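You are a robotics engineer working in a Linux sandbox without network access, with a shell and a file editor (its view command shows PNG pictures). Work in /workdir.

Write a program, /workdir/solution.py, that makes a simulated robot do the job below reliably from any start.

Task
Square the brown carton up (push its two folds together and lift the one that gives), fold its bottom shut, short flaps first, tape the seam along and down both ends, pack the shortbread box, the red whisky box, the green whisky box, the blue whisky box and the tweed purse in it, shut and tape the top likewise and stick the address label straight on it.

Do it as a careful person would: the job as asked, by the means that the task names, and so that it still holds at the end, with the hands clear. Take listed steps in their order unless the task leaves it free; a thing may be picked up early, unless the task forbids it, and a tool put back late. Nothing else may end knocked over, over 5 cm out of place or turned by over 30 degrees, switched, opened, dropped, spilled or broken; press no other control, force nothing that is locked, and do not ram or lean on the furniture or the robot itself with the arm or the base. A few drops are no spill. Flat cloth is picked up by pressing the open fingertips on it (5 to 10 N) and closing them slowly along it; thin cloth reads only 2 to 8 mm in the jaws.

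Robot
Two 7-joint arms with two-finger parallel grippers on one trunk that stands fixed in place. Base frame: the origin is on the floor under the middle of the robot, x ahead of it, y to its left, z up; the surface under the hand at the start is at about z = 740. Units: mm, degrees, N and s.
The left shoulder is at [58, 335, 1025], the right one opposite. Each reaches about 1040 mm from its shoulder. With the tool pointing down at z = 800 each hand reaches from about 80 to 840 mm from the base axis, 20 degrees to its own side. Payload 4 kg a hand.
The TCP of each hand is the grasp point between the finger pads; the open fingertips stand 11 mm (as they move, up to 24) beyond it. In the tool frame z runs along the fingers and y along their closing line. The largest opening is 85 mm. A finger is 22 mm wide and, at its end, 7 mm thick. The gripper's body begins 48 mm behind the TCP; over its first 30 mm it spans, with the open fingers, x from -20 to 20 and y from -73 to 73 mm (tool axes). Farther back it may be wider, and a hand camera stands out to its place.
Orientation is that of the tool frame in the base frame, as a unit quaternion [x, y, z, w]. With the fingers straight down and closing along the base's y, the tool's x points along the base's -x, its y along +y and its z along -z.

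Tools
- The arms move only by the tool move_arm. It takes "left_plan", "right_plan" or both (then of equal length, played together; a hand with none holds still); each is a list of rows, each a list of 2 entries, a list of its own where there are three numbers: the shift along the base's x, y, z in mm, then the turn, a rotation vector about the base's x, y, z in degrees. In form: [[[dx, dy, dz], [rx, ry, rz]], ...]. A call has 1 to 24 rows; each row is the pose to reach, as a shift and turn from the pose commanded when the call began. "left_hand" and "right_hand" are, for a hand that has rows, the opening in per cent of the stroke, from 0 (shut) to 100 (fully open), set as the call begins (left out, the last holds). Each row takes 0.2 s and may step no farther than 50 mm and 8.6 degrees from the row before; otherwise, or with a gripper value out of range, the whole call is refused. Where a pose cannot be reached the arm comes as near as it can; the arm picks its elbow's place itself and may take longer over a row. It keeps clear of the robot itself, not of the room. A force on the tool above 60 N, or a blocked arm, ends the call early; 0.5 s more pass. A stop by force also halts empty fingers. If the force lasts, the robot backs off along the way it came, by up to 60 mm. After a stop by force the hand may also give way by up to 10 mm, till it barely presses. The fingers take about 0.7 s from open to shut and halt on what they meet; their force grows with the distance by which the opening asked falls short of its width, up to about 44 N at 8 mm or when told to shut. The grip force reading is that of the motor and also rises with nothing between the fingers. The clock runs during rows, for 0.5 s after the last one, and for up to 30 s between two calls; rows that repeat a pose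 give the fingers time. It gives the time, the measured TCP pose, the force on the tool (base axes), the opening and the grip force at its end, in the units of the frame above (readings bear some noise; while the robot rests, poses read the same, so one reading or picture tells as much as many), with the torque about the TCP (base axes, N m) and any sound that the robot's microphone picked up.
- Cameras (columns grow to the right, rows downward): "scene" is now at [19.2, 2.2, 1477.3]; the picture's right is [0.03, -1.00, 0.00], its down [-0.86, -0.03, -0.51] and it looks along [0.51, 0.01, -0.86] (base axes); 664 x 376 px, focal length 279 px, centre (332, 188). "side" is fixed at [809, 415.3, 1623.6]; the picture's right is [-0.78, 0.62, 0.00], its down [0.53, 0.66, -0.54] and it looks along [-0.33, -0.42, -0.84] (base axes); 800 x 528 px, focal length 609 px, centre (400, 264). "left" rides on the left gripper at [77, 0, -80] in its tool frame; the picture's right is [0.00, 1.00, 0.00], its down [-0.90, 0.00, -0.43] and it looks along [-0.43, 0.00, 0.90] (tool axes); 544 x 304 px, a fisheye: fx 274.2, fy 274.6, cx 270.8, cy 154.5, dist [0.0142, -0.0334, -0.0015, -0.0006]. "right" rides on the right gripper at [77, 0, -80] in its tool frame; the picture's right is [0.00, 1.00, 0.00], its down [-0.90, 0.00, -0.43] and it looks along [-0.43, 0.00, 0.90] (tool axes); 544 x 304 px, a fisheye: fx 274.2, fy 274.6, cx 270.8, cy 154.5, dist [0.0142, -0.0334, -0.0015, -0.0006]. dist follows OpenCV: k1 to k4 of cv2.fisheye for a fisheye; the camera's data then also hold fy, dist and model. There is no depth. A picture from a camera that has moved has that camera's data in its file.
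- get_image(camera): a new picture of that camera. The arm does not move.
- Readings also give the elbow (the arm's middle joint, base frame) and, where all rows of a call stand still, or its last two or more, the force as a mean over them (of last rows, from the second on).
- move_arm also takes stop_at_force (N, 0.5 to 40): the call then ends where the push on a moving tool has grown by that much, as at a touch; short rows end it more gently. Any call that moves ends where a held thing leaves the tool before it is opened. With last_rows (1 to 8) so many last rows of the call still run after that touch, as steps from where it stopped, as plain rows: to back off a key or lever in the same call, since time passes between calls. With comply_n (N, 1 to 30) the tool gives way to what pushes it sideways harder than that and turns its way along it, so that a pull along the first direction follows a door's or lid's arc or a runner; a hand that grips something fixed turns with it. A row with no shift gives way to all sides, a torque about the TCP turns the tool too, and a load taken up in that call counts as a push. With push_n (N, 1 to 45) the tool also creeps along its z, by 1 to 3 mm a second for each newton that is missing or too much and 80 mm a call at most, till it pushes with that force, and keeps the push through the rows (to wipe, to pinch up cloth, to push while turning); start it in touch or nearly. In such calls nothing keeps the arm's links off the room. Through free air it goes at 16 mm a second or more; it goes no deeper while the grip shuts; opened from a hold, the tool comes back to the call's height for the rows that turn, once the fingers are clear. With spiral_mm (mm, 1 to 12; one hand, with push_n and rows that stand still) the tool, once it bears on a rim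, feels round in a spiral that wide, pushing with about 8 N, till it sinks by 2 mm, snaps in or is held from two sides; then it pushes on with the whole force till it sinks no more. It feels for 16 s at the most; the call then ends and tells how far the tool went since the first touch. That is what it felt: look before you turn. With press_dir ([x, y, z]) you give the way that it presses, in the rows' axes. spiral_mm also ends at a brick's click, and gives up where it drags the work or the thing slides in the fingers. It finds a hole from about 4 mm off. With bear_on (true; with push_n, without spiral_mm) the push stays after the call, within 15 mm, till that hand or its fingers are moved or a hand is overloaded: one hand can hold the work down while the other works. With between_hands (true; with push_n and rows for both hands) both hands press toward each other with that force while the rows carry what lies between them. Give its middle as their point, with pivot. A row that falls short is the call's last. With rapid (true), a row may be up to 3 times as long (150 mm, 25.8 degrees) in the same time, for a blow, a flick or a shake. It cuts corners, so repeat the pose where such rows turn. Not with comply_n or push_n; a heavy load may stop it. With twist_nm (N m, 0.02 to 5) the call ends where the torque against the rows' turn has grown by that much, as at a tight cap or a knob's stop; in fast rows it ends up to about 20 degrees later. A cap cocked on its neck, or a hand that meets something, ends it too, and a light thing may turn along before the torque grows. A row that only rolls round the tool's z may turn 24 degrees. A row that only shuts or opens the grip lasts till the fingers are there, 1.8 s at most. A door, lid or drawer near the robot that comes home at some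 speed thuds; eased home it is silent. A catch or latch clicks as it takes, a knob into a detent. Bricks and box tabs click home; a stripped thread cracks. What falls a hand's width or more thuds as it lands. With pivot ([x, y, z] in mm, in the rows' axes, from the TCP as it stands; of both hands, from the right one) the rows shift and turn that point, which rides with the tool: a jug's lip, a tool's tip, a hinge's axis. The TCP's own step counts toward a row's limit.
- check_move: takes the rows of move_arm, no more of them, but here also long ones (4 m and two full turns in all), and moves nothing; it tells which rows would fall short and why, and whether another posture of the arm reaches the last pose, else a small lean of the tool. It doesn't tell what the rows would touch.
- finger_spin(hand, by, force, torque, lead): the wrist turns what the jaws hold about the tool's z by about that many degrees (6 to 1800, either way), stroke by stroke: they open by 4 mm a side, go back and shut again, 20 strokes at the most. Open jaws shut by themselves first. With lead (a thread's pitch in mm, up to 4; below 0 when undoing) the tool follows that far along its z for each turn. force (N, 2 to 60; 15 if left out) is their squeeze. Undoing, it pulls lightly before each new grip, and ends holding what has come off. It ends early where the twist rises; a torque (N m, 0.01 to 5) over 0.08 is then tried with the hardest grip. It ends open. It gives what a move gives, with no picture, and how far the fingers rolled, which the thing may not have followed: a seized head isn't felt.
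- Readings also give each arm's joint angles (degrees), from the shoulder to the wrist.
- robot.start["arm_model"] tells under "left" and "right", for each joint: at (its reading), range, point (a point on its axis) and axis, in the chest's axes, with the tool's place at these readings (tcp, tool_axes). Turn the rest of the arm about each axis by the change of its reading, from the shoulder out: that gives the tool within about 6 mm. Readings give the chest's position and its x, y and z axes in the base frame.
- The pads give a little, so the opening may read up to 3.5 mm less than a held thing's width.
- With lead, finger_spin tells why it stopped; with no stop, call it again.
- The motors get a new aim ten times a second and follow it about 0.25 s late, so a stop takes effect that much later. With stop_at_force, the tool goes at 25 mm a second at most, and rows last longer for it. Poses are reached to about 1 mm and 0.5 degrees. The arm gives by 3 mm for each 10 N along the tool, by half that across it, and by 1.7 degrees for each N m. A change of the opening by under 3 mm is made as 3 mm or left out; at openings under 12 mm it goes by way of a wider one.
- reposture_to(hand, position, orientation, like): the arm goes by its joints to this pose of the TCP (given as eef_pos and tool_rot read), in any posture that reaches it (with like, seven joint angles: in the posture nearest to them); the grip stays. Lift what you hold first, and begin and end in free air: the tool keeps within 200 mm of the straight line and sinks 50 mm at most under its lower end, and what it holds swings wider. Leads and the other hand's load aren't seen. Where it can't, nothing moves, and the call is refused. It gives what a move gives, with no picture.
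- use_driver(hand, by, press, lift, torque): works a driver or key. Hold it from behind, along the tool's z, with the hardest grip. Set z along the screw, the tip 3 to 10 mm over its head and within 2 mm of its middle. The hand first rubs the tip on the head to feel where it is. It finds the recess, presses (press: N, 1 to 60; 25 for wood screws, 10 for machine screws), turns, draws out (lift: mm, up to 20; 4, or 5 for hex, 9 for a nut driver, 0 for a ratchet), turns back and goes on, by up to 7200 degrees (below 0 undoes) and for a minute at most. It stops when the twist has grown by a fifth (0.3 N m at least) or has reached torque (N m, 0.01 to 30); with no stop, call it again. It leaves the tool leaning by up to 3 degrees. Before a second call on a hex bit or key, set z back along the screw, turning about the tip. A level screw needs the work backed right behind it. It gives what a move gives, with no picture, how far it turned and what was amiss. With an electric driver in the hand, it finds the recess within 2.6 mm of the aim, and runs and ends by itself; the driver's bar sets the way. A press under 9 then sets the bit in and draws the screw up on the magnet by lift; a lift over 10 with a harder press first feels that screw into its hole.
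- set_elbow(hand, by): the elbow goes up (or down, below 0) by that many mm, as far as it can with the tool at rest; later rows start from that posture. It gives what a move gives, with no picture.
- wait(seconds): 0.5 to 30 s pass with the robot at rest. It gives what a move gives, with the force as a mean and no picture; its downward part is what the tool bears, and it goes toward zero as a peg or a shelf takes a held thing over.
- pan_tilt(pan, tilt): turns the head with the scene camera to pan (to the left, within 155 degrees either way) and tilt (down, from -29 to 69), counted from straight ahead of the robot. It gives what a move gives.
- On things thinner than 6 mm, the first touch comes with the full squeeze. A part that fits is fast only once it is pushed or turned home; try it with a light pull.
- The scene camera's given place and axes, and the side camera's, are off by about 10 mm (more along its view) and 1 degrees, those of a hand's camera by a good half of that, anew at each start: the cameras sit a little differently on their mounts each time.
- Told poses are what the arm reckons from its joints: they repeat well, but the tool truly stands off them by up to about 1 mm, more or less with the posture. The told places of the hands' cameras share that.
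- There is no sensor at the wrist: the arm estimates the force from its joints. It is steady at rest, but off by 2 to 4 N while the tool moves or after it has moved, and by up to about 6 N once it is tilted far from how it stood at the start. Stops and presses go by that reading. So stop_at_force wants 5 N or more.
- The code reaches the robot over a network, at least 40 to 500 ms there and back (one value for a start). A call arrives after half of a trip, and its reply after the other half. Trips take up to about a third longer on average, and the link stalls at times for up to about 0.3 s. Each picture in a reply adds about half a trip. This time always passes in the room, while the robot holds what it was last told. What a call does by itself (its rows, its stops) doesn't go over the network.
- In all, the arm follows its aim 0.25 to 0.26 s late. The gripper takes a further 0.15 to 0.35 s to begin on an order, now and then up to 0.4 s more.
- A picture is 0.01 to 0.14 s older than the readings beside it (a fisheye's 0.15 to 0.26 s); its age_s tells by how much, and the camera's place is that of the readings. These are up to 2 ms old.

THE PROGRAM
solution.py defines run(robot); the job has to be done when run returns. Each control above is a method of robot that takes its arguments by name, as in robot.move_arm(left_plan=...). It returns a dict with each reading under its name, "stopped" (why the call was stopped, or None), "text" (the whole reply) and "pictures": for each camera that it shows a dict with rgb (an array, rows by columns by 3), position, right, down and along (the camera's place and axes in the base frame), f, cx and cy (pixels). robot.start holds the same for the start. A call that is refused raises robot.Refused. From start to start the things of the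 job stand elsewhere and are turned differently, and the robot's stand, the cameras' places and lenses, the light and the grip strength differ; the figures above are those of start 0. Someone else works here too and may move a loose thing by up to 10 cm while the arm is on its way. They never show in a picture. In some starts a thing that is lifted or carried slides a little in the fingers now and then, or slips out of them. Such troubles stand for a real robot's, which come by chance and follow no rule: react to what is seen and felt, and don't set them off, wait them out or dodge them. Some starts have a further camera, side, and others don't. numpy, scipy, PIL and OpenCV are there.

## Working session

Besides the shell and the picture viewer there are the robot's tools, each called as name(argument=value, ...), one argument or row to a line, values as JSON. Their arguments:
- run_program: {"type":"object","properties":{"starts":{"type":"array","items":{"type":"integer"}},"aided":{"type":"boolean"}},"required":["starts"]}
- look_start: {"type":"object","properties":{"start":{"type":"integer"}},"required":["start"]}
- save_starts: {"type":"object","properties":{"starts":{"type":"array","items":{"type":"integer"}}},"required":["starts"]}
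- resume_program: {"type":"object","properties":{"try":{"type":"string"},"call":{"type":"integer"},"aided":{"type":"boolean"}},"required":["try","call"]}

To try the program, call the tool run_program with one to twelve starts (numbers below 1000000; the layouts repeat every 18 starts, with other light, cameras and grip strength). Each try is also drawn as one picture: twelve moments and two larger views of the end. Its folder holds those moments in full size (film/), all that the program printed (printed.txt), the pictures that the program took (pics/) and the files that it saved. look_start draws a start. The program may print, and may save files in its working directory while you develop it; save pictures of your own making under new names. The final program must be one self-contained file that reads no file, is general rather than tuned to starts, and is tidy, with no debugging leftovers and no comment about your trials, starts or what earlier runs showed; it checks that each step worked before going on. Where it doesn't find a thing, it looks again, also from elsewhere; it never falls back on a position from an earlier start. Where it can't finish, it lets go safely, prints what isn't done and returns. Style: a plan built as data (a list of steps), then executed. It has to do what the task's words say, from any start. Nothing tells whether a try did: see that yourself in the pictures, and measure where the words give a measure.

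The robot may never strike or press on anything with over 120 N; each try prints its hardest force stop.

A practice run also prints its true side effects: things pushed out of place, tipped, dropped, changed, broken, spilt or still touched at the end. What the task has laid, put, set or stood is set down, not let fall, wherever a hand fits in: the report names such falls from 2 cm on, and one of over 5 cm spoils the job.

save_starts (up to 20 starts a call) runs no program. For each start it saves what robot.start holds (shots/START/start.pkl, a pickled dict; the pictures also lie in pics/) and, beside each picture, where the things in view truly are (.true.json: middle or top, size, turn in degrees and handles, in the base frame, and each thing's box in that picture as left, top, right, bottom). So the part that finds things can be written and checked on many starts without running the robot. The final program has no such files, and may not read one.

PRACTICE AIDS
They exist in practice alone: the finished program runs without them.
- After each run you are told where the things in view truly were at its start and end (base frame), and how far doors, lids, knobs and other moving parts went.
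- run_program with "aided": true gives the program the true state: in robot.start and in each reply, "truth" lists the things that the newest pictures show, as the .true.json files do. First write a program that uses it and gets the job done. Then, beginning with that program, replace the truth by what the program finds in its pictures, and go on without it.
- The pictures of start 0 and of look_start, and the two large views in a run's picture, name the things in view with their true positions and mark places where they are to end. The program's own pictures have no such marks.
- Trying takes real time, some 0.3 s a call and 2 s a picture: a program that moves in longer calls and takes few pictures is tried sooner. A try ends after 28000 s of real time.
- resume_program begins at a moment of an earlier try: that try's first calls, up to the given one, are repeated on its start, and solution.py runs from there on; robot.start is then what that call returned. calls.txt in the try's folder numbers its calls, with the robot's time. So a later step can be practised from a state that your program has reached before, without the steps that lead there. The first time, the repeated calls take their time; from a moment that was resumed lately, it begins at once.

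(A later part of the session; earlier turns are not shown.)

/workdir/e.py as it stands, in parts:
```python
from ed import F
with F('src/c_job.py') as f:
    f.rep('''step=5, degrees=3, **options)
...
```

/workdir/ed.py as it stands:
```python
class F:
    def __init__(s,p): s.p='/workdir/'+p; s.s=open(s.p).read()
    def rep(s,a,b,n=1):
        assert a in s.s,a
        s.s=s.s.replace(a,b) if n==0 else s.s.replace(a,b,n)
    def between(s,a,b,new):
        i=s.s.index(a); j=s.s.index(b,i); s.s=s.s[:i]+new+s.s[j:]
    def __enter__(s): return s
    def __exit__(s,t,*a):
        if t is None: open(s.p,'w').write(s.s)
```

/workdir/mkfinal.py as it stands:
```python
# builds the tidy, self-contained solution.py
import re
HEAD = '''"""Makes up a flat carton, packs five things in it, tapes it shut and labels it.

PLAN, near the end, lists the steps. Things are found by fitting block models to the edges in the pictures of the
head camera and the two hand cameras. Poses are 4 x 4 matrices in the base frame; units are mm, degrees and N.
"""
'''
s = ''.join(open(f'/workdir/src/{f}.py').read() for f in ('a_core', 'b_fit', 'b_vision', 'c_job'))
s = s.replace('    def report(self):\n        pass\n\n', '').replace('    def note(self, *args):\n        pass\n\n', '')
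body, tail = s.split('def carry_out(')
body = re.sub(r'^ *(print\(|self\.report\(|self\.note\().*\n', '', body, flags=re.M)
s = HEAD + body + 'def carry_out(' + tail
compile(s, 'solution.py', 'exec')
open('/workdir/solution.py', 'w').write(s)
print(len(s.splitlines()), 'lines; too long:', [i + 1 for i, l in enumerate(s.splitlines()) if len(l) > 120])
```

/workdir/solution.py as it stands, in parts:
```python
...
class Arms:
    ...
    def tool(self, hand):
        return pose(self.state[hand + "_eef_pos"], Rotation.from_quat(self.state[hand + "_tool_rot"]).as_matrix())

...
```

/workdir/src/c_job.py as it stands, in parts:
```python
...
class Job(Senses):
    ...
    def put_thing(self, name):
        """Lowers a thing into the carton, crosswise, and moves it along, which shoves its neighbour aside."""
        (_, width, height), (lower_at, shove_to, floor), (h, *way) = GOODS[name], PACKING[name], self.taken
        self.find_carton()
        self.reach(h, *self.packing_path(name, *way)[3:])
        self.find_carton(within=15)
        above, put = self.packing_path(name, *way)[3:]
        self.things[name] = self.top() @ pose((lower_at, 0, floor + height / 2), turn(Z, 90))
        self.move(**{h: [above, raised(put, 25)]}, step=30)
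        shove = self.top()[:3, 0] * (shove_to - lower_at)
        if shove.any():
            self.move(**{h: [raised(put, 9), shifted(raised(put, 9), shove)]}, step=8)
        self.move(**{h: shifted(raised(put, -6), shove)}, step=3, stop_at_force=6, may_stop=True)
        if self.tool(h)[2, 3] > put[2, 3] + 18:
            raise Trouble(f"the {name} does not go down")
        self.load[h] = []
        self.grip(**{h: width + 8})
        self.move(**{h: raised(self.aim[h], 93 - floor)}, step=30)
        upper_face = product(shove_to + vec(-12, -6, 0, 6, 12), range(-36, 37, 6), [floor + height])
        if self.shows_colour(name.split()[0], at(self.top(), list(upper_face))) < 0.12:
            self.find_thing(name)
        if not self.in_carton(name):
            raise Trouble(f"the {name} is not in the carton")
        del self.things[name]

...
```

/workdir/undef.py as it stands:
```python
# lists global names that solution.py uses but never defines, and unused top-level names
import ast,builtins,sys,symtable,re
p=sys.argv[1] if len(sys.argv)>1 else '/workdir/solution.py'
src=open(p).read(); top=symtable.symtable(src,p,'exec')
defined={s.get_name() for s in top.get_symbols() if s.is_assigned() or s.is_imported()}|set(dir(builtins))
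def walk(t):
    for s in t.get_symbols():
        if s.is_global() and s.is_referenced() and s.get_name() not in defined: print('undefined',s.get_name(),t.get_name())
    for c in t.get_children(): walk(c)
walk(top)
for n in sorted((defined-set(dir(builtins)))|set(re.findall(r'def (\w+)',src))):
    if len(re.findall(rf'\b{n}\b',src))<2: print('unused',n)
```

```bash
cd /workdir && python - <<'P'
from ed import F
with F('src/c_job.py') as f:
    f.rep("step=3, stop_at_force=6, may_stop=True)\n        if self.tool(h)[2, 3] > put", "step=3, stop_at_force=6 + 2 * self.setbacks, may_stop=True)\n        if self.tool(h)[2, 3] > put")
P
python mkfinal.py; diff solution.py final_086.py; python undef.py | grep -v LOG; awk 'length>120' solution.py | wc -l; grep -n -i "trial\|debug\|earlier run\|start [0-9]\|open(" solution.py; sed -n 1122,1404p solution.py
```

```text
1950 lines; too long: []
1758c1758
<         self.move(**{h: shifted(raised(put, -6), shove)}, step=3, stop_at_force=6 + 2 * self.setbacks, may_stop=True)
---
>         self.move(**{h: shifted(raised(put, -6), shove)}, step=3, stop_at_force=6, may_stop=True)
undefined self top
unused run
0
    def both(self, path_of, **options):
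        return self.move(**{h: path_of(h) for h in HANDS}, **options)

    def squeeze(self, left, right, force):
        """Moves what is between the hands; slowly, as the carton folds up if they get out of step."""
        self.move(left, right, step=6, degrees=2.1, push_n=force, between_hands=True)

    # ------------------------------------------------------------ squaring up

    def flat_merit(self, flat):
        """How well a place suits the flat carton: it and the fingers at its folds need room, the arms easy reach."""
        blocks = self.loose_blocks()
        rim = at(flat, list(product(np.linspace(-110, 260, 13), np.linspace(-125, 125, 9), [10])))
        corners = (-139, 26, 10), (288, 26, 10), (298, 49, 50)
        fingers = at(flat, [(s, t * k, z) for s, t, z in corners for k in (-1, 0, 1)])
        room = min(12, distance_to(blocks, fingers).min(), distance_to(blocks, rim).min() + 15,
                   at(inv(self.room), fingers)[:, 0].min() - 40)
        return room - max(0, abs(flat[0, 3] - 485) - 35) / 12 - max(0, abs(wrap(yaw_of(flat) + 90)) - 8) / 2

    def slide_way(self, start, goal):
        """Poses for the middle of the flat carton that swerve round the loose things."""
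        rim = [(s, t, 0) for s in np.linspace(-185, 185, 13) for t in np.linspace(-125, 125, 9)]

        def way(swerve):
            return [shifted(between(start, goal, f), swerve * min(1, 4 * f, 4 - 4 * f)) for f in np.linspace(0, 1, 25)]

        def cost(swerve):
            points = np.array([at(p, rim) for p in way(swerve)])
            gaps = np.minimum(distance_to(self.loose_blocks(), points), 490 - at(inv(self.room), points)[..., 0]).min(1)
            elbow_room = norm(points.mean(1)[:, :2] - SHOULDER["left"][:2]) - 305
            return (np.maximum(0, 15 - np.r_[gaps, elbow_room]) ** 2).sum() + norm(swerve)

        return way(min(vec(*product(range(-100, 101, 20), range(-100, 101, 20), [0])), key=cost))

    def lay_flat(self):
        """Slides the flat carton under two fingertips till its folds lie left and right, and free."""
        self.find_flat()
        places = product(range(140, 261, 15), range(0, 101, 10), range(-102, -77, 6))
        goal = max((self.room @ flat_pose(*place, 0) for place in places), key=self.flat_merit)
        centre = pose((SHORT / 2, 0, 10))
        for attempt in range(7):
            if self.flat_merit(self.flat) > self.flat_merit(goal) - 4 - attempt / 2:
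                return
            start, angle = self.flat @ centre, wrap(yaw_of(goal) - yaw_of(self.flat))
            pieces = int(abs(angle) // 50 + 1)
            frames = [p @ inv(start) for p in self.slide_way(start, goal @ centre)[:24 // pieces + 1]]
            rot = turn(Z, -angle / pieces / 2) @ axes(-Z, -X)
            rows = {h: [f @ tip_pose(start[:3, 3] + rot[:, 1] * SIDE[h] * 100, rot) for f in frames] for h in HANDS}
            self.grip(left=0, right=0)
            self.travel_both({h: [raised(rows[h][0], 100), *rows[h][::4]] for h in HANDS})
            self.find_flat(within=20)
            self.both(lambda h: raised(rows[h][0], 4), step=20)
            self.both(lambda h: [rows[h][0]] * 5 + rows[h], step=12, push_n=8, press_dir=[0, 0, -1])
            self.both(lambda h: raised(self.aim[h], 150), step=25)
            self.flat = frames[-1] @ self.flat
            self.find_flat()
        raise Trouble("the flat carton does not slide")

    def square_up(self):
        a, b = self.flat[:3, 0], self.flat[:3, 1]
        middle = self.flat[:3, 3].copy()

        def stop(s, lean, height=0.8):
            return touching(middle + a * s + Z * (height + 22 * sin(lean)), turn(b, -lean) @ axes(-Z, -a), a, 10)

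        def lifter(s, height, lean=0):
            return touching(middle + a * s + Z * height, turn(b, lean) @ axes(-Z, a), -a, 10)

        def arc(angle):
            return lifter(LONG / 2 + SHORT * cos(angle) + CARD * sin(angle), SHORT * sin(angle) - 5)

        def catch(angle, sink=0, back=0):
            z, y = -cos(60) * a - sin(60) * Z, -sin(60) * a + cos(60) * Z
            corner = middle + a * (LONG / 2 + (SHORT - sink) * cos(angle)) + Z * (CARD + (SHORT - sink) * sin(angle))
            corner += CARD * (Z + a * np.tan(np.radians(90 - max(angle, 80) / 2)))
            tips = corner - 20 * (a / np.tan(np.radians(max(angle, 60))) + Z) + 20 * y
            return pose(tips - z * 22 + (a + Z) * 0.7 * back, axes(z, b))

        self.grip(left=34, right=34)
        self.travel("left", stop(-117, 6, 90), stop(-117, 6), push=a)
        self.travel("right", lifter(266, 90, -4), lifter(266, 1, -4), push=a)
        self.find_flat(within=5)
        self.move(stop(-117, 6, 10), lifter(266, 10, -4))
        self.move([stop(-117, 6), stop(-106, 6)], [lifter(266, 1, -4), lifter(256, 1, -4)], step=5)
        for force, rise, inward, n in ((42, 12, 0, 8), (22, 35, 6, 8), (6, 6, 2, 4)):
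            rows = [shifted(self.aim["right"], (Z * rise - a * inward) * (i + 1) / n) for i in range(n)]
            self.squeeze([self.aim["left"]] * n, rows, force)
        middle += a * ((at(self.tool("left"), (-11, 0, 23.5)) - middle) @ a + 111)
        angles = range(30, 86, 5)
        self.move([stop(-111 - 2 * sin(t), np.clip(t - 40, 6, 30)) for t in angles], [arc(t) for t in angles],
                  step=20, hold=12)
        self.move(right=[arc(t) for t in range(80, 19, -10)] + [lifter(265, 80)], step=25)
        self.move([stop(-122, 30), stop(-114, 30)], [lifter(265, 140), lifter(265, 200)], right_width=40, step=20)
        self.travel("right", catch(28, 0, 70), catch(90), catch(131))
        self.move(right=[catch(28, 0, 25), catch(28)], step=12)
        self.move(right=[catch(t, 2 * np.clip((t - 60) / 30, 0, 1)) for t in range(30, 97, 6)], step=20)
        self.move(right=catch(96, 2), hold=5, push_n=20, press_dir=[0, 0, -1], bear_on=True)
        sink = catch(96)[2, 3] - self.tool("right")[2, 3] + 5
        self.move(left=stop(-124, 30), step=4)
        self.move(left=[stop(-140, 30, 45), stop(-250, 30, 200)])
        self.aim["right"] = raised(self.tool("right"), -5)
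        self.move(right=[catch(t, sink * np.clip((126 - t) / 20, 0, 1)) for t in range(102, 133, 6)], step=20)
        self.wait(8)
        self.move(right=[catch(t, sink * np.clip((126 - t) / 20, 0, 0.6)) for t in range(126, 89, -6)], step=20)
        self.move(right=catch(90, 0, 70), step=15)
        self.carton = pose(middle + Z * HALF[1], axes(b, a))

    # ------------------------------------------------------------ carrying the carton between both hands

    def resting(self, frame, lift=0):
        """The carton's pose at the height at which it stands on the table."""
        low, high = self.extent()
        down = frame[2, :3]
        out = frame.copy()
        out[2, 3] = TABLE + lift - np.minimum(down * low, down * high).sum()
        return out

    def carry(self, spot, roll, swivel, leans, phases, rise):
        """Rolls and swivels the carton on to a spot, held by the walls that face left and right."""
        start = self.carton
        k = np.argmax(np.abs((turn(Z, swivel / 2) @ start[:3, :3])[1, :2]))
        across = start[:3, k] * np.sign(start[1, k])
        frames = [self.resting(pose(start[:3, 3] + f * (spot - start[:3, 3]),
                                    turn(Z, swivel * f) @ turn(across, roll * f) @ start[:3, :3]), 10)
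                  for f in np.linspace(0, 1, 16)]
        end = self.resting(frames[-1])

        def held(h, slant, frame, gap=0):
            out, down = SIDE[h] * across, turn(across, slant[1] * (np.sign(roll) or SIDE[h])) @ -Z
            rot = axes(-out * cos(slant[0]) + down * sin(slant[0]), -down)
            point = start[:3, 3] + turn(across, -roll) @ Z * rise + out * (HALF[k] + gap)
            return frame @ inv(start) @ touching(point, rot, -out, 85)

        def way(h, *slant):
            return [raised(held(h, slant, start, 40), 40), held(h, slant, start, 40),
                    *[held(h, slant, f) for f in frames[::3]],
                    held(h, slant, end, 25), raised(held(h, slant, end, 40), 40)]

        slants = {h: self.easiest(lambda *slant: {h: way(h, *slant)}, leans, phases) for h in HANDS}
        path = {h: way(h, *slants[h]) for h in HANDS}
        self.grip(left=85, right=85)
        self.travel_both(path)
        self.find_carton(within=12)
        self.both(lambda h: path[h][1])
        self.both(lambda h: held(h, slants[h], start), step=10)
        self.squeeze([self.aim["left"]] * 5, [self.aim["right"]] * 5, 15)
        gap = {h: (self.tool(h) - held(h, slants[h], start))[:3, 3] @ across * SIDE[h] for h in HANDS}
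        self.carton_rests = [pose(Z * (f[2, 3] - TABLE), f[:3, :3]) for f in (start, end) if roll]
        self.squeeze(*[[held(h, slants[h], f, gap[h]) for f in frames] for h in HANDS], 15)
        self.squeeze(*[[raised(self.aim[h], -d) for d in (3, 6, 8, 10, 11)] for h in HANDS], 12)
        self.carton = end @ inv(start) @ shifted(start, across * (gap["left"] - gap["right"]) / 2)
        self.both(lambda h: held(h, slants[h], end, gap[h] + 25), step=8)
        self.both(lambda h: path[h][-1])

    def work_spot(self):
        """A spot in easy reach of both hands, away from the loose things."""
        spots = at(self.room, list(product(range(140, 231, 10), range(-70, 101, 10), [20])))
        merit = np.minimum(distance_to(self.loose_blocks(), spots), 205) - 0.15 * np.abs(spots[:, 1])
        return spots[np.argmax(merit - 0.3 * np.maximum(0, np.abs(spots[:, 0] - 470) - 20))]

    def roll_over(self, up, leans, phases, rise=0):
        """Rolls the carton till it is seen with its top up (1), sideways (0) or down (-1)."""
        for _ in range(3):
            self.find_carton()
            if round(self.carton[2, 2]) == up:
                return
            across = max(*self.carton[:3, :2].T, *-self.carton[:3, :2].T, key=lambda way: way[1])
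            angle = min((-90, 90), key=lambda a: round(abs(turn(across, a)[2] @ self.carton[:3, 2] - up)))
            self.carry(self.work_spot(), angle, np.degrees(np.arctan(across[0] / across[1])), leans, phases, rise)
        raise Trouble("the carton does not turn over")

    def place_for_tape(self, leans, rise):
        """Swivels the carton to the place where the gun has the most room."""
        self.find_carton()
        height = self.top()[2, 3] - TABLE
        corners = rims(self.loose_blocks() + [b for gun in self.gun_lift(pose()) for b in gun_blocks(gun)])

        def room(place):
            top = self.room @ flat_pose(*place, height)
            crowding = max(0, 20 - distance_to([block(top, (-113, -78, -300), (113, 78, 0))], corners).min())
            elbow_room = (norm(at(top, (-85, 0, 0))[:2] - SHOULDER["left"][:2]) - 265) / 2
            askew = abs(top[1, 3]) / 30 + abs(place[2]) / 15
            return min(25, elbow_room, self.taping_room(top)) - crowding ** 2 / 15 - askew

        places = sorted(product((135, 175), (-30, 30, 90, 150), (-18, -3, 12)), key=room)[-3:]
        place = max(((max(135, d + i), y + j, yaw + k) for d, y, yaw in places
                     for i, j, k in product((-20, 0, 20), (-25, 0, 25), (-8, 0, 8))), key=room)
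        self.swivel_to(self.room @ flat_pose(*place), leans, rise)

    def place_for_label(self):
        self.find_carton()
        spot = at(self.room, (np.clip(500 - self.room[0, 3], 160, 250), 200, 0))
        self.swivel_to(flat_pose(*spot[:2], -45), (50, 65), 10)

    def swivel_to(self, goal, leans, rise):
        while True:
            angle = wrap(yaw_of(goal) - yaw_of(self.carton), 180)
            self.carry(goal[:3, 3], 0, angle / (abs(angle) // 62 + 1), leans, (-15, 0, 15), rise)
            if abs(angle) < 62:
                return
            self.find_carton()

    # ------------------------------------------------------------ flaps

    def flap_path(self, h, long, out, lean, sway, angles, lever=52):
        """Poses that take shut fingers to a flap (2), push it through angles (13) and leave it (6).

        A flap stands upright at 0 degrees and is shut at 90."""
        top, face = self.top(), np.sign(angles[-1])
        hinge = top[:3, 3] + out * (SHORT if long else LONG) / 2 - Z * (CARD if long else 6.5)
        side = np.cross(Z, out)
        side *= np.sign(side @ (SHOULDER[h] - hinge))
        rot = axes(-out * sin(lean) - side * sin(sway) - Z * cos(lean), out)

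        def on_flap(angle):
            along, normal = Z * cos(angle) - out * sin(angle), face * (out * cos(angle) + Z * sin(angle))
            bulk = 11 * abs(rot[:, 0] @ normal) + 7 * abs(rot[:, 1] @ normal)
            return tip_pose(hinge + along * max(lever, angle / 2.4) + normal * (CARD * (face > 0) + bulk), rot)

        ready = shifted(on_flap(0), face * out * (20 + FLAP * abs(sin(angles[0]))))
        back = [on_flap(t) for t in np.linspace(angles[-1], angles[-1] - face * 65, 5)]
        return [raised(ready, 97 - lever), ready, *[on_flap(t) for t in np.linspace(0, angles[-1], 13)],
                *back, raised(back[-1], top[2, 3] + 125 - back[-1][2, 3])]

    def bend(self, long, angles, hold):
        """Pushes a pair of flaps through these angles, one with each hand."""
        self.find_carton()
        top = self.top()

        def paths(sign, lean_left, lean_right, sway):
            return {h: self.flap_path(h, long, top[:3, int(long)] * sign * SIDE[h], lean, sway, angles)
                    for h, lean in zip(HANDS, (lean_left, lean_right))}

        sideways = top[1, int(long)]
        if abs(sideways) > 0.7:
            rows = paths(*self.easiest(paths, [np.sign(sideways)], (20, 30), (20, 30), (0, 12)))
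        else:
            rows = paths(*self.easiest(paths, (1, -1), (0, 12, 24), (0, 12, 24), (0, 12)))
        self.grip(left=0, right=0)
        self.travel_both(rows)
        self.find_carton(within=8)
        self.both(lambda h: rows[h][1:15], step=15)
        self.wait(hold)
        self.both(lambda h: rows[h][15:], step=20)

    def best_flap_path(self, h, long, out, angles, aside=(0, 0, 0)):
        def paths(slant):
            return {h: [shifted(p, aside) for p in self.flap_path(h, long, out, *slant, angles, 55)]}

        return paths(*self.easiest(paths, ((24, 0), (24, 12), (30, 0), (30, 12), (18, 22))))[h]

    def shut_top(self):
        """The goods keep the short flaps from being creased hard, so a hand holds them till a long one does."""
        self.find_carton()
        top = self.top()
        b = top[:3, 1]
        rot = axes(-Z * cos(8) - b * sin(8), b)

        def span(a, angle, back=0):
            pad = a * (LONG / 2 - 63 * sin(angle) + CARD * cos(angle)) + Z * (63 * cos(angle) - 4)
            return touching(top[:3, 3] + pad + a * (back - 42.5) + b * 25, rot, -Z, 85)

        def shorts(a):
            return ([raised(span(a, 0, 20), 40), span(a, 0, 20), *[span(a, t) for t in np.linspace(0, 95, 13)]],
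                    self.best_flap_path("right", False, -a, (0, 99), -20 * b))

        left, short = min(shorts(top[:3, 0]), shorts(-top[:3, 0]),
                          key=lambda pair: self.awkwardness({h: path[:15] for h, path in zip(HANDS, pair)}))
        first = self.best_flap_path("right", True, -b, (-30, 90))
        second = self.best_flap_path("left", True, b, (-30, 92))
        self.grip(left=85, right=0)
        self.travel_both({"left": left, "right": short})
        self.find_carton(within=8)
        self.move(left[1:], short[1:15], step=15)
        self.move(right=short[15:], step=20)
        self.travel("right", *first)
        self.move(right=first[1:11], step=15)
        self.move(left=raised(left[-1], 130), step=20)
        self.move(right=first[11:15], step=15)
        self.grip(left=0)
        self.move(right=self.aim["right"], hold=5, push_n=15, press_dir=[0, 0, -1], bear_on=True)
        self.travel("left", *second)
        self.move(left=second[1:15], step=15)
```

```bash
cd /workdir && cp solution.py final_089.py
```

```text
(no output)
```

run_program(
  starts=[119,120,121,122,123,124,126,127,128,131,132,136],
)

```text
start 119: the program ran to its end; ended at 1295 s after 755 calls; force stops 0; side effects: none; picture: runs/089_start119/film.png
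truly, at the start (base frame, mm): shortbread box middle [685.0, 18.0, 758.0], turned -166.0 degrees; brown carton inside top [435.0, 141.0, 818.0], turned -90.0 degrees; whisky box middle [340.0, 303.0, 758.0], turned -85.0 degrees; whisky box middle [424.0, 339.0, 758.0], turned -84.0 degrees; whisky box middle [491.0, 332.0, 758.0], turned -94.0 degrees; tweed purse middle [683.0, 195.0, 752.0], turned -112.0 degrees; address label middle [739.0, -281.0, 815.0], turned -70.0 degrees; brown carton back bottom flap middle [390.0, -9.0, 751.0], turned to 0.0 degrees (shut 90.0, open 0.0); brown carton right bottom flap middle [394.0, -44.0, 744.0], turned to -0.0 degrees (shut 90.0, open 0.0); brown carton back wall middle [479.0, -9.0, 751.0], turned to 178.0 degrees (shut 90.0, open 0.0); brown carton right wall middle [479.0, -44.0, 744.0], turned to 2.0 degrees (shut 90.0, open 0.0); brown carton front bottom flap middle [390.0, 141.0, 742.0], turned to 0.0 degrees (shut 90.0, open 0.0); brown carton back top flap middle [568.0, -9.0, 751.0], turned to 0.0 degrees (shut 90.0, open 0.0); brown carton right top flap middle [564.0, -44.0, 744.0], turned to -0.0 degrees (shut 90.0, open 0.0); red tape gun middle [497.0, -211.0, 769.0], turned -10.0 degrees; brown carton left bottom flap middle [394.0, 176.0, 748.0], turned to 0.0 degrees (shut 90.0, open 0.0)
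truly, at the end (base frame, mm): shortbread box middle [438.0, 342.0, 765.0], turned 44.0 degrees; brown carton inside top [491.0, 286.0, 748.0], turned -47.0 degrees; whisky box middle [481.0, 294.0, 761.0], turned -136.0 degrees; whisky box middle [517.0, 256.0, 765.0], turned -136.0 degrees; whisky box middle [467.0, 309.0, 799.0], turned -136.0 degrees; tweed purse middle [505.0, 264.0, 794.0], turned -136.0 degrees; address label middle [469.0, 260.0, 845.0], turned 42.0 degrees; brown carton left top flap middle [443.0, 338.0, 839.0], turned to 89.8 degrees (shut 90.0, open 0.0); brown carton left wall middle [416.0, 365.0, 792.0], turned to 87.6 degrees (shut 90.0, open 0.0); brown carton back top flap middle [467.0, 255.0, 843.0], turned to 90.1 degrees (shut 90.0, open 0.0); brown carton front top flap middle [519.0, 312.0, 843.0], turned to 90.1 degrees (shut 90.0, open 0.0); oak stave middle [526.0, -389.0, 815.0], turned 2.0 degrees; oak stave middle [527.0, -426.0, 815.0], turned 2.0 degrees; oak stave middle [525.0, -352.0, 815.0], turned 2.0 degrees; oak stave middle [528.0, -463.0, 815.0], turned 2.0 degrees; yellow connector middle [339.0, 472.0, 748.0], turned -178.0 degrees
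truly, parts that move: brown carton back bottom flap turns from 90 (shut) to 0 (open) degrees: 0 at the start, -0.7 to 90.3 on the way, 90 at the end; brown carton right bottom flap turns from 90 (shut) to 0 (open) degrees: -0 at the start, -0 to 149.5 on the way, 89.7 at the end; brown carton back wall turns from 90 (shut) to 0 (open) degrees: 178 at the start, 47.5 to 178 on the way, 92.4 at the end; brown carton right wall turns from 90 (shut) to 0 (open) degrees: 2 at the start, 2 to 132.5 on the way, 87.6 at the end; brown carton front bottom flap turns from 90 (shut) to 0 (open) degrees: 0 at the start, -3.4 to 90.3 on the way, 90 at the end; brown carton back top flap turns from 90 (shut) to 0 (open) degrees: 0 at the start, -48.7 to 90.3 on the way, 90.1 at the end; brown carton right top flap turns from 90 (shut) to 0 (open) degrees: -0 at the start, -0 to 91.2 on the way, 89.8 at the end; brown carton left bottom flap turns from 90 (shut) to 0 (open) degrees: 0 at the start, 0 to 149.1 on the way, 89.7 at the end
The parcel is packed, taped and labelled.

start 120: the program ran to its end; ended at 1361 s after 765 calls; force stops 0; side effects: none; picture: runs/089_start120/film.png
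truly, at the start (base frame, mm): brown carton middle [452.0, -11.0, 742.0], turned -83.0 degrees; shortbread box middle [515.0, 255.0, 758.0], turned -69.0 degrees; brown carton inside top [408.0, -17.0, 818.0], turned -83.0 degrees; whisky box middle [348.0, 138.0, 758.0], turned 10.0 degrees; whisky box middle [335.0, 237.0, 758.0], turned -129.0 degrees; whisky box middle [660.0, 213.0, 758.0], turned 98.0 degrees; tweed purse middle [670.0, 10.0, 752.0], turned 10.0 degrees; address label middle [736.0, -338.0, 815.0], turned -116.0 degrees; brown carton back top flap middle [559.0, -149.0, 751.0], turned to 0.0 degrees (shut 90.0, open 0.0); brown carton back wall middle [471.0, -160.0, 751.0], turned to 178.0 degrees (shut 90.0, open 0.0); brown carton front top flap middle [540.0, -1.0, 742.0], turned to 0.0 degrees (shut 90.0, open 0.0); brown carton back bottom flap middle [382.0, -171.0, 751.0], turned to 0.0 degrees (shut 90.0, open 0.0); brown carton left top flap middle [532.0, 34.0, 748.0], turned to 0.0 degrees (shut 90.0, open 0.0); brown carton left wall middle [448.0, 23.0, 748.0], turned to 2.0 degrees (shut 90.0, open 0.0); brown carton front bottom flap middle [364.0, -22.0, 742.0], turned to 0.0 degrees (shut 90.0, open 0.0); red tape gun middle [458.0, -356.0, 769.0], turned 6.0 degrees
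truly, at the end (base frame, mm): brown carton middle [532.0, 210.0, 792.0], turned -46.0 degrees; shortbread box middle [424.0, 210.0, 765.0], turned -135.0 degrees; brown carton inside top [477.0, 156.0, 748.0], turned -46.0 degrees; whisky box middle [468.0, 164.0, 761.0], turned 45.0 degrees; whisky box middle [506.0, 125.0, 765.0], turned -136.0 degrees; whisky box middle [455.0, 178.0, 799.0], turned 45.0 degrees; tweed purse middle [499.0, 130.0, 795.0], turned -132.0 degrees; address label middle [452.0, 129.0, 845.0], turned 45.0 degrees; brown carton left top flap middle [429.0, 208.0, 839.0], turned to 89.8 degrees (shut 90.0, open 0.0); oak stave middle [503.0, -481.0, 815.0], turned 5.0 degrees; white connector middle [321.0, 336.0, 748.0], turned -175.0 degrees; brown carton left wall middle [401.0, 234.0, 792.0], turned to 87.5 degrees (shut 90.0, open 0.0); red connector middle [371.0, 340.0, 748.0], turned -175.0 degrees; oak stave middle [506.0, -517.0, 815.0], turned 5.0 degrees; yellow connector middle [273.0, 332.0, 748.0], turned -175.0 degrees; blue connector middle [421.0, 344.0, 748.0], turned -175.0 degrees
truly, parts that move: brown carton back top flap turns from 90 (shut) to 0 (open) degrees: 0 at the start, -54.9 to 90.3 on the way, 90.1 at the end; brown carton back wall turns from 90 (shut) to 0 (open) degrees: 178 at the start, 46.9 to 178 on the way, 92.5 at the end; brown carton front top flap turns from 90 (shut) to 0 (open) degrees: 0 at the start, -59 to 90.3 on the way, 90.1 at the end; brown carton back bottom flap turns from 90 (shut) to 0 (open) degrees: 0 at the start, -0.3 to 90.3 on the way, 90 at the end; brown carton left top flap turns from 90 (shut) to 0 (open) degrees: 0 at the start, 0 to 96.4 on the way, 89.8 at the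 end; brown carton left wall turns from 90 (shut) to 0 (open) degrees: 2 at the start, 2 to 97.4 on the way, 87.5 at the end; brown carton front bottom flap turns from 90 (shut) to 0 (open) degrees: 0 at the start, 0 to 90.3 on the way, 90 at the end; brown carton left bottom flap turns from 90 (shut) to 0 (open) degrees: 0 at the start, 0 to 148.6 on the way, 89.7 at the end
The parcel is packed, taped and labelled.

start 121: the program ran to its end; ended at 1331 s after 759 calls; force stops 0; side effects: none; picture: runs/089_start121/film.png
truly, at the start (base frame, mm): brown carton middle [441.0, 85.0, 742.0], turned -87.0 degrees; shortbread box middle [562.0, 400.0, 758.0], turned -172.0 degrees; brown carton inside top [397.0, 83.0, 818.0], turned -87.0 degrees; whisky box middle [318.0, 290.0, 758.0], turned -88.0 degrees; whisky box middle [388.0, 293.0, 758.0], turned -86.0 degrees; whisky box middle [622.0, 166.0, 758.0], turned -57.0 degrees; tweed purse middle [494.0, 293.0, 752.0], turned -140.0 degrees; address label middle [708.0, -263.0, 815.0], turned -87.0 degrees; blue connector middle [447.0, 435.0, 748.0], turned -177.0 degrees; brown carton back bottom flap middle [360.0, -69.0, 751.0], turned to 0.0 degrees (shut 90.0, open 0.0); red connector middle [397.0, 432.0, 748.0], turned -177.0 degrees; brown carton back wall middle [448.0, -65.0, 751.0], turned to 178.0 degrees (shut 90.0, open 0.0); line chart middle [742.0, 695.0, 873.0], turned -87.0 degrees; brown carton front bottom flap middle [353.0, 81.0, 742.0], turned to 0.0 degrees (shut 90.0, open 0.0); brown carton left bottom flap middle [355.0, 116.0, 748.0], turned to 0.0 degrees (shut 90.0, open 0.0); brown carton left wall middle [440.0, 120.0, 748.0], turned to 2.0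 degrees (shut 90.0, open 0.0)
truly, at the end (base frame, mm): brown carton middle [543.0, 283.0, 792.0], turned -45.0 degrees; shortbread box middle [436.0, 284.0, 765.0], turned 44.0 degrees; brown carton inside top [488.0, 229.0, 748.0], turned -45.0 degrees; whisky box middle [480.0, 237.0, 761.0], turned -136.0 degrees; whisky box middle [519.0, 199.0, 765.0], turned -135.0 degrees; whisky box middle [466.0, 252.0, 799.0], turned -136.0 degrees; tweed purse middle [509.0, 204.0, 795.0], turned -133.0 degrees; address label middle [466.0, 203.0, 845.0], turned 45.0 degrees; brown carton left top flap middle [440.0, 280.0, 839.0], turned to 89.8 degrees (shut 90.0, open 0.0); brown carton left wall middle [412.0, 306.0, 792.0], turned to 87.5 degrees (shut 90.0, open 0.0); oak stave middle [500.0, -392.0, 815.0], turned 3.0 degrees; oak stave middle [501.0, -429.0, 815.0], turned 3.0 degrees; oak stave middle [503.0, -466.0, 815.0], turned 3.0 degrees; brown carton front top flap middle [516.0, 256.0, 843.0], turned to 90.1 degrees (shut 90.0, open 0.0); white connector middle [347.0, 430.0, 748.0], turned -177.0 degrees; yellow connector middle [299.0, 428.0, 748.0], turned -177.0 degrees
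truly, parts that move: brown carton back bottom flap turns from 90 (shut) to 0 (open) degrees: 0 at the start, 0 to 90.3 on the way, 90 at the end; brown carton back wall turns from 90 (shut) to 0 (open) degrees: 178 at the start, 45 to 178 on the way, 92.5 at the end; brown carton front bottom flap turns from 90 (shut) to 0 (open) degrees: 0 at the start, 0 to 90.3 on the way, 90 at the end; brown carton left bottom flap turns from 90 (shut) to 0 (open) degrees: 0 at the start, 0 to 149.5 on the way, 89.7 at the end; brown carton left wall turns from 90 (shut) to 0 (open) degrees: 2 at the start, 2 to 97.4 on the way, 87.5 at the end; brown carton back top flap turns from 90 (shut) to 0 (open) degrees: 0 at the start, -54 to 90.3 on the way, 90.1 at the end; brown carton right bottom flap turns from 90 (shut) to 0 (open) degrees: -0 at the start, -0 to 149.5 on the way, 89.9 at the end; brown carton right wall turns from 90 (shut) to 0 (open) degrees: 2 at the start, 2 to 135 on the way, 87.5 at the end
The parcel is packed, taped and labelled.

start 122: the program ran to its end; ended at 1320 s after 720 calls; force stops 0; side effects: none; picture: runs/089_start122/film.png
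truly, at the start (base frame, mm): brown carton middle [482.0, 162.0, 742.0], turned -51.0 degrees; shortbread box middle [742.0, 459.0, 758.0], turned -78.0 degrees; brown carton inside top [447.0, 134.0, 818.0], turned -51.0 degrees; whisky box middle [373.0, 352.0, 758.0], turned 95.0 degrees; whisky box middle [511.0, 377.0, 758.0], turned -44.0 degrees; whisky box middle [647.0, 376.0, 758.0], turned -37.0 degrees; tweed purse middle [750.0, 201.0, 752.0], turned 32.0 degrees; address label middle [842.0, -158.0, 815.0], turned -102.0 degrees; red connector middle [439.0, 520.0, 748.0], turned -174.0 degrees; white connector middle [390.0, 514.0, 748.0], turned -174.0 degrees; brown carton front bottom flap middle [413.0, 105.0, 742.0], turned to 0.0 degrees (shut 90.0, open 0.0); brown carton left bottom flap middle [394.0, 135.0, 748.0], turned to 0.0 degrees (shut 90.0, open 0.0); blue connector middle [489.0, 526.0, 748.0], turned -174.0 degrees; brown carton back bottom flap middle [508.0, -10.0, 751.0], turned to 0.0 degrees (shut 90.0, open 0.0); yellow connector middle [342.0, 509.0, 748.0], turned -174.0 degrees; brown carton left wall middle [459.0, 189.0, 748.0], turned to 2.0 degrees (shut 90.0, open 0.0)
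truly, at the end (base frame, mm): shortbread box middle [419.0, 366.0, 765.0], turned -134.0 degrees; brown carton inside top [474.0, 312.0, 748.0], turned -46.0 degrees; whisky box middle [464.0, 321.0, 761.0], turned 45.0 degrees; whisky box middle [501.0, 283.0, 765.0], turned -135.0 degrees; whisky box middle [452.0, 335.0, 799.0], turned -135.0 degrees; tweed purse middle [490.0, 289.0, 794.0], turned 45.0 degrees; address label middle [451.0, 285.0, 845.0], turned 44.0 degrees; brown carton left top flap middle [426.0, 364.0, 839.0], turned to 89.8 degrees (shut 90.0, open 0.0); brown carton back top flap middle [451.0, 281.0, 843.0], turned to 90.1 degrees (shut 90.0, open 0.0); brown carton left wall middle [398.0, 390.0, 792.0], turned to 87.6 degrees (shut 90.0, open 0.0); brown carton front top flap middle [502.0, 339.0, 843.0], turned to 90.1 degrees (shut 90.0, open 0.0); brown carton back wall middle [423.0, 254.0, 792.0], turned to 92.4 degrees (shut 90.0, open 0.0); brown carton right top flap middle [527.0, 256.0, 839.0], turned to 89.8 degrees (shut 90.0, open 0.0); brown carton left bottom flap middle [426.0, 364.0, 745.0], turned to 89.7 degrees (shut 90.0, open 0.0); yellow connector middle [342.0, 509.0, 748.0], turned -174.0 degrees; white connector middle [390.0, 514.0, 748.0], turned -174.0 degrees
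truly, parts that move: brown carton front bottom flap turns from 90 (shut) to 0 (open) degrees: 0 at the start, 0 to 90.3 on the way, 90 at the end; brown carton left bottom flap turns from 90 (shut) to 0 (open) degrees: 0 at the start, 0 to 149 on the way, 89.7 at the end; brown carton back bottom flap turns from 90 (shut) to 0 (open) degrees: 0 at the start, 0 to 90.3 on the way, 90 at the end; brown carton left wall turns from 90 (shut) to 0 (open) degrees: 2 at the start, 2 to 96.7 on the way, 87.6 at the end; brown carton back wall turns from 90 (shut) to 0 (open) degrees: 178 at the start, 45 to 178 on the way, 92.4 at the end; brown carton back top flap turns from 90 (shut) to 0 (open) degrees: 0 at the start, -60 to 90.3 on the way, 90.1 at the end; brown carton left top flap turns from 90 (shut) to 0 (open) degrees: 0 at the start, 0 to 90 on the way, 89.8 at the end; brown carton front top flap turns from 90 (shut) to 0 (open) degrees: 0 at the start, -50.6 to 90.3 on the way, 90.1 at the end
The parcel is packed, taped and labelled.

start 123: the program ran to its end; ended at 1434 s after 784 calls; force stops 0; side effects: none; picture: runs/089_start123/film.png
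truly, at the start (base frame, mm): brown carton middle [419.0, 43.0, 742.0], turned -93.0 degrees; shortbread box middle [775.0, 290.0, 758.0], turned -63.0 degrees; brown carton inside top [375.0, 45.0, 818.0], turned -93.0 degrees; whisky box middle [402.0, 238.0, 758.0], turned -102.0 degrees; whisky box middle [466.0, 235.0, 758.0], turned -93.0 degrees; whisky box middle [562.0, 213.0, 758.0], turned -93.0 degrees; tweed purse middle [711.0, 54.0, 752.0], turned 100.0 degrees; address label middle [754.0, -369.0, 815.0], turned -119.0 degrees; blue connector middle [550.0, 369.0, 748.0], turned 174.0 degrees; red connector middle [500.0, 375.0, 748.0], turned 174.0 degrees; white connector middle [450.0, 380.0, 748.0], turned 174.0 degrees; yellow connector middle [402.0, 386.0, 748.0], turned 174.0 degrees; brown carton back wall middle [412.0, -107.0, 751.0], turned to 178.0 degrees (shut 90.0, open 0.0); brown carton back top flap middle [501.0, -111.0, 751.0], turned to 0.0 degrees (shut 90.0, open 0.0); brown carton right wall middle [410.0, -142.0, 744.0], turned to 2.0 degrees (shut 90.0, open 0.0); brown carton right top flap middle [495.0, -146.0, 744.0], turned to -0.0 degrees (shut 90.0, open 0.0)
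truly, at the end (base frame, mm): shortbread box middle [465.0, 223.0, 765.0], turned -135.0 degrees; brown carton inside top [518.0, 166.0, 748.0], turned -46.0 degrees; whisky box middle [510.0, 173.0, 763.0], turned -137.0 degrees; whisky box middle [546.0, 136.0, 765.0], turned -136.0 degrees; whisky box middle [495.0, 190.0, 801.0], turned -135.0 degrees; tweed purse middle [536.0, 143.0, 795.0], turned 44.0 degrees; address label middle [496.0, 139.0, 845.0], turned 44.0 degrees; oak stave middle [472.0, -456.0, 815.0], turned -6.0 degrees; oak stave middle [467.0, -493.0, 815.0], turned -6.0 degrees; oak stave middle [463.0, -529.0, 815.0], turned -6.0 degrees; brown carton left top flap middle [470.0, 217.0, 839.0], turned to 89.8 degrees (shut 90.0, open 0.0); yellow connector middle [402.0, 386.0, 748.0], turned 174.0 degrees; oak stave middle [459.0, -566.0, 815.0], turned -6.0 degrees; small hoop middle [351.0, -478.0, 747.0], turned 84.0 degrees; oak stave middle [535.0, -463.0, 815.0], turned -6.0 degrees; brown carton left wall middle [442.0, 243.0, 792.0], turned to 87.6 degrees (shut 90.0, open 0.0)
truly, parts that move: brown carton back wall turns from 90 (shut) to 0 (open) degrees: 178 at the start, 45 to 178 on the way, 92.4 at the end; brown carton back top flap turns from 90 (shut) to 0 (open) degrees: 0 at the start, -54.6 to 90.3 on the way, 90.1 at the end; brown carton right wall turns from 90 (shut) to 0 (open) degrees: 2 at the start, 2 to 135 on the way, 87.6 at the end; brown carton right top flap turns from 90 (shut) to 0 (open) degrees: -0 at the start, -0 to 90.3 on the way, 89.8 at the end; brown carton back bottom flap turns from 90 (shut) to 0 (open) degrees: 0 at the start, 0 to 90.4 on the way, 90 at the end; brown carton right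 bottom flap turns from 90 (shut) to 0 (open) degrees: -0 at the start, -0 to 149.4 on the way, 89.7 at the end; brown carton front top flap turns from 90 (shut) to 0 (open) degrees: 0 at the start, -55.3 to 90.3 on the way, 90.1 at the end; brown carton front bottom flap turns from 90 (shut) to 0 (open) degrees: 0 at the start, 0 to 90.3 on the way, 90 at the end
tape the bottom: stopped (right hand): the held thing left the tool; the commanded pose is now the measured one
The parcel is packed, taped and labelled.

start 124: the program ran to its end; ended at 1374 s after 732 calls; force stops 0; side effects: none; picture: runs/089_start124/film.png
truly, at the start (base frame, mm): brown carton middle [469.0, 168.0, 742.0], turned -86.0 degrees; shortbread box middle [665.0, 208.0, 758.0], turned 137.0 degrees; brown carton inside top [425.0, 165.0, 818.0], turned -86.0 degrees; whisky box middle [340.0, 369.0, 758.0], turned -86.0 degrees; whisky box middle [409.0, 374.0, 758.0], turned -84.0 degrees; whisky box middle [479.0, 379.0, 758.0], turned -87.0 degrees; tweed purse middle [657.0, 433.0, 752.0], turned -124.0 degrees; address label middle [745.0, -172.0, 815.0], turned -86.0 degrees; brown carton back bottom flap middle [392.0, 12.0, 751.0], turned to 0.0 degrees (shut 90.0, open 0.0); brown carton right bottom flap middle [398.0, -23.0, 744.0], turned to -0.0 degrees (shut 90.0, open 0.0); brown carton back wall middle [480.0, 19.0, 751.0], turned to 178.0 degrees (shut 90.0, open 0.0); brown carton right wall middle [483.0, -17.0, 744.0], turned to 2.0 degrees (shut 90.0, open 0.0); blue connector middle [464.0, 518.0, 748.0], turned -176.0 degrees; red connector middle [414.0, 514.0, 748.0], turned -176.0 degrees; white connector middle [365.0, 510.0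, 748.0], turned -176.0 degrees; red tape gun middle [523.0, -168.0, 769.0], turned 4.0 degrees
truly, at the end (base frame, mm): shortbread box middle [430.0, 363.0, 765.0], turned 43.0 degrees; brown carton inside top [481.0, 306.0, 748.0], turned -46.0 degrees; whisky box middle [473.0, 315.0, 761.0], turned -136.0 degrees; whisky box middle [511.0, 276.0, 765.0], turned -136.0 degrees; whisky box middle [459.0, 331.0, 799.0], turned -137.0 degrees; tweed purse middle [506.0, 285.0, 795.0], turned -136.0 degrees; address label middle [459.0, 280.0, 845.0], turned 44.0 degrees; brown carton left top flap middle [433.0, 358.0, 839.0], turned to 89.8 degrees (shut 90.0, open 0.0); brown carton back top flap middle [458.0, 275.0, 843.0], turned to 90.1 degrees (shut 90.0, open 0.0); brown carton left wall middle [406.0, 385.0, 792.0], turned to 87.5 degrees (shut 90.0, open 0.0); brown carton front top flap middle [509.0, 333.0, 843.0], turned to 90.1 degrees (shut 90.0, open 0.0); brown carton back wall middle [430.0, 249.0, 792.0], turned to 92.5 degrees (shut 90.0, open 0.0); oak stave middle [547.0, -381.0, 815.0], turned 4.0 degrees; oak stave middle [549.0, -418.0, 815.0], turned 4.0 degrees; oak stave middle [544.0, -344.0, 815.0], turned 4.0 degrees; brown carton right top flap middle [533.0, 250.0, 839.0], turned to 89.8 degrees (shut 90.0, open 0.0)
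truly, parts that move: brown carton back bottom flap turns from 90 (shut) to 0 (open) degrees: 0 at the start, 0 to 90.3 on the way, 90 at the end; brown carton right bottom flap turns from 90 (shut) to 0 (open) degrees: -0 at the start, -0 to 149.5 on the way, 89.7 at the end; brown carton back wall turns from 90 (shut) to 0 (open) degrees: 178 at the start, 45 to 178 on the way, 92.5 at the end; brown carton right wall turns from 90 (shut) to 0 (open) degrees: 2 at the start, 2 to 135 on the way, 87.5 at the end; brown carton front bottom flap turns from 90 (shut) to 0 (open) degrees: 0 at the start, 0 to 90.3 on the way, 90 at the end; brown carton left bottom flap turns from 90 (shut) to 0 (open) degrees: 0 at the start, 0 to 149.5 on the way, 89.7 at the end; brown carton left wall turns from 90 (shut) to 0 (open) degrees: 2 at the start, 2 to 96.9 on the way, 87.5 at the end; brown carton back top flap turns from 90 (shut) to 0 (open) degrees: 0 at the start, -46.6 to 90.3 on the way, 90.1 at the end
The parcel is packed, taped and labelled.

start 126: the program ran to its end; ended at 1611 s after 731 calls; force stops 0; side effects: none; picture: runs/089_start126/film.png
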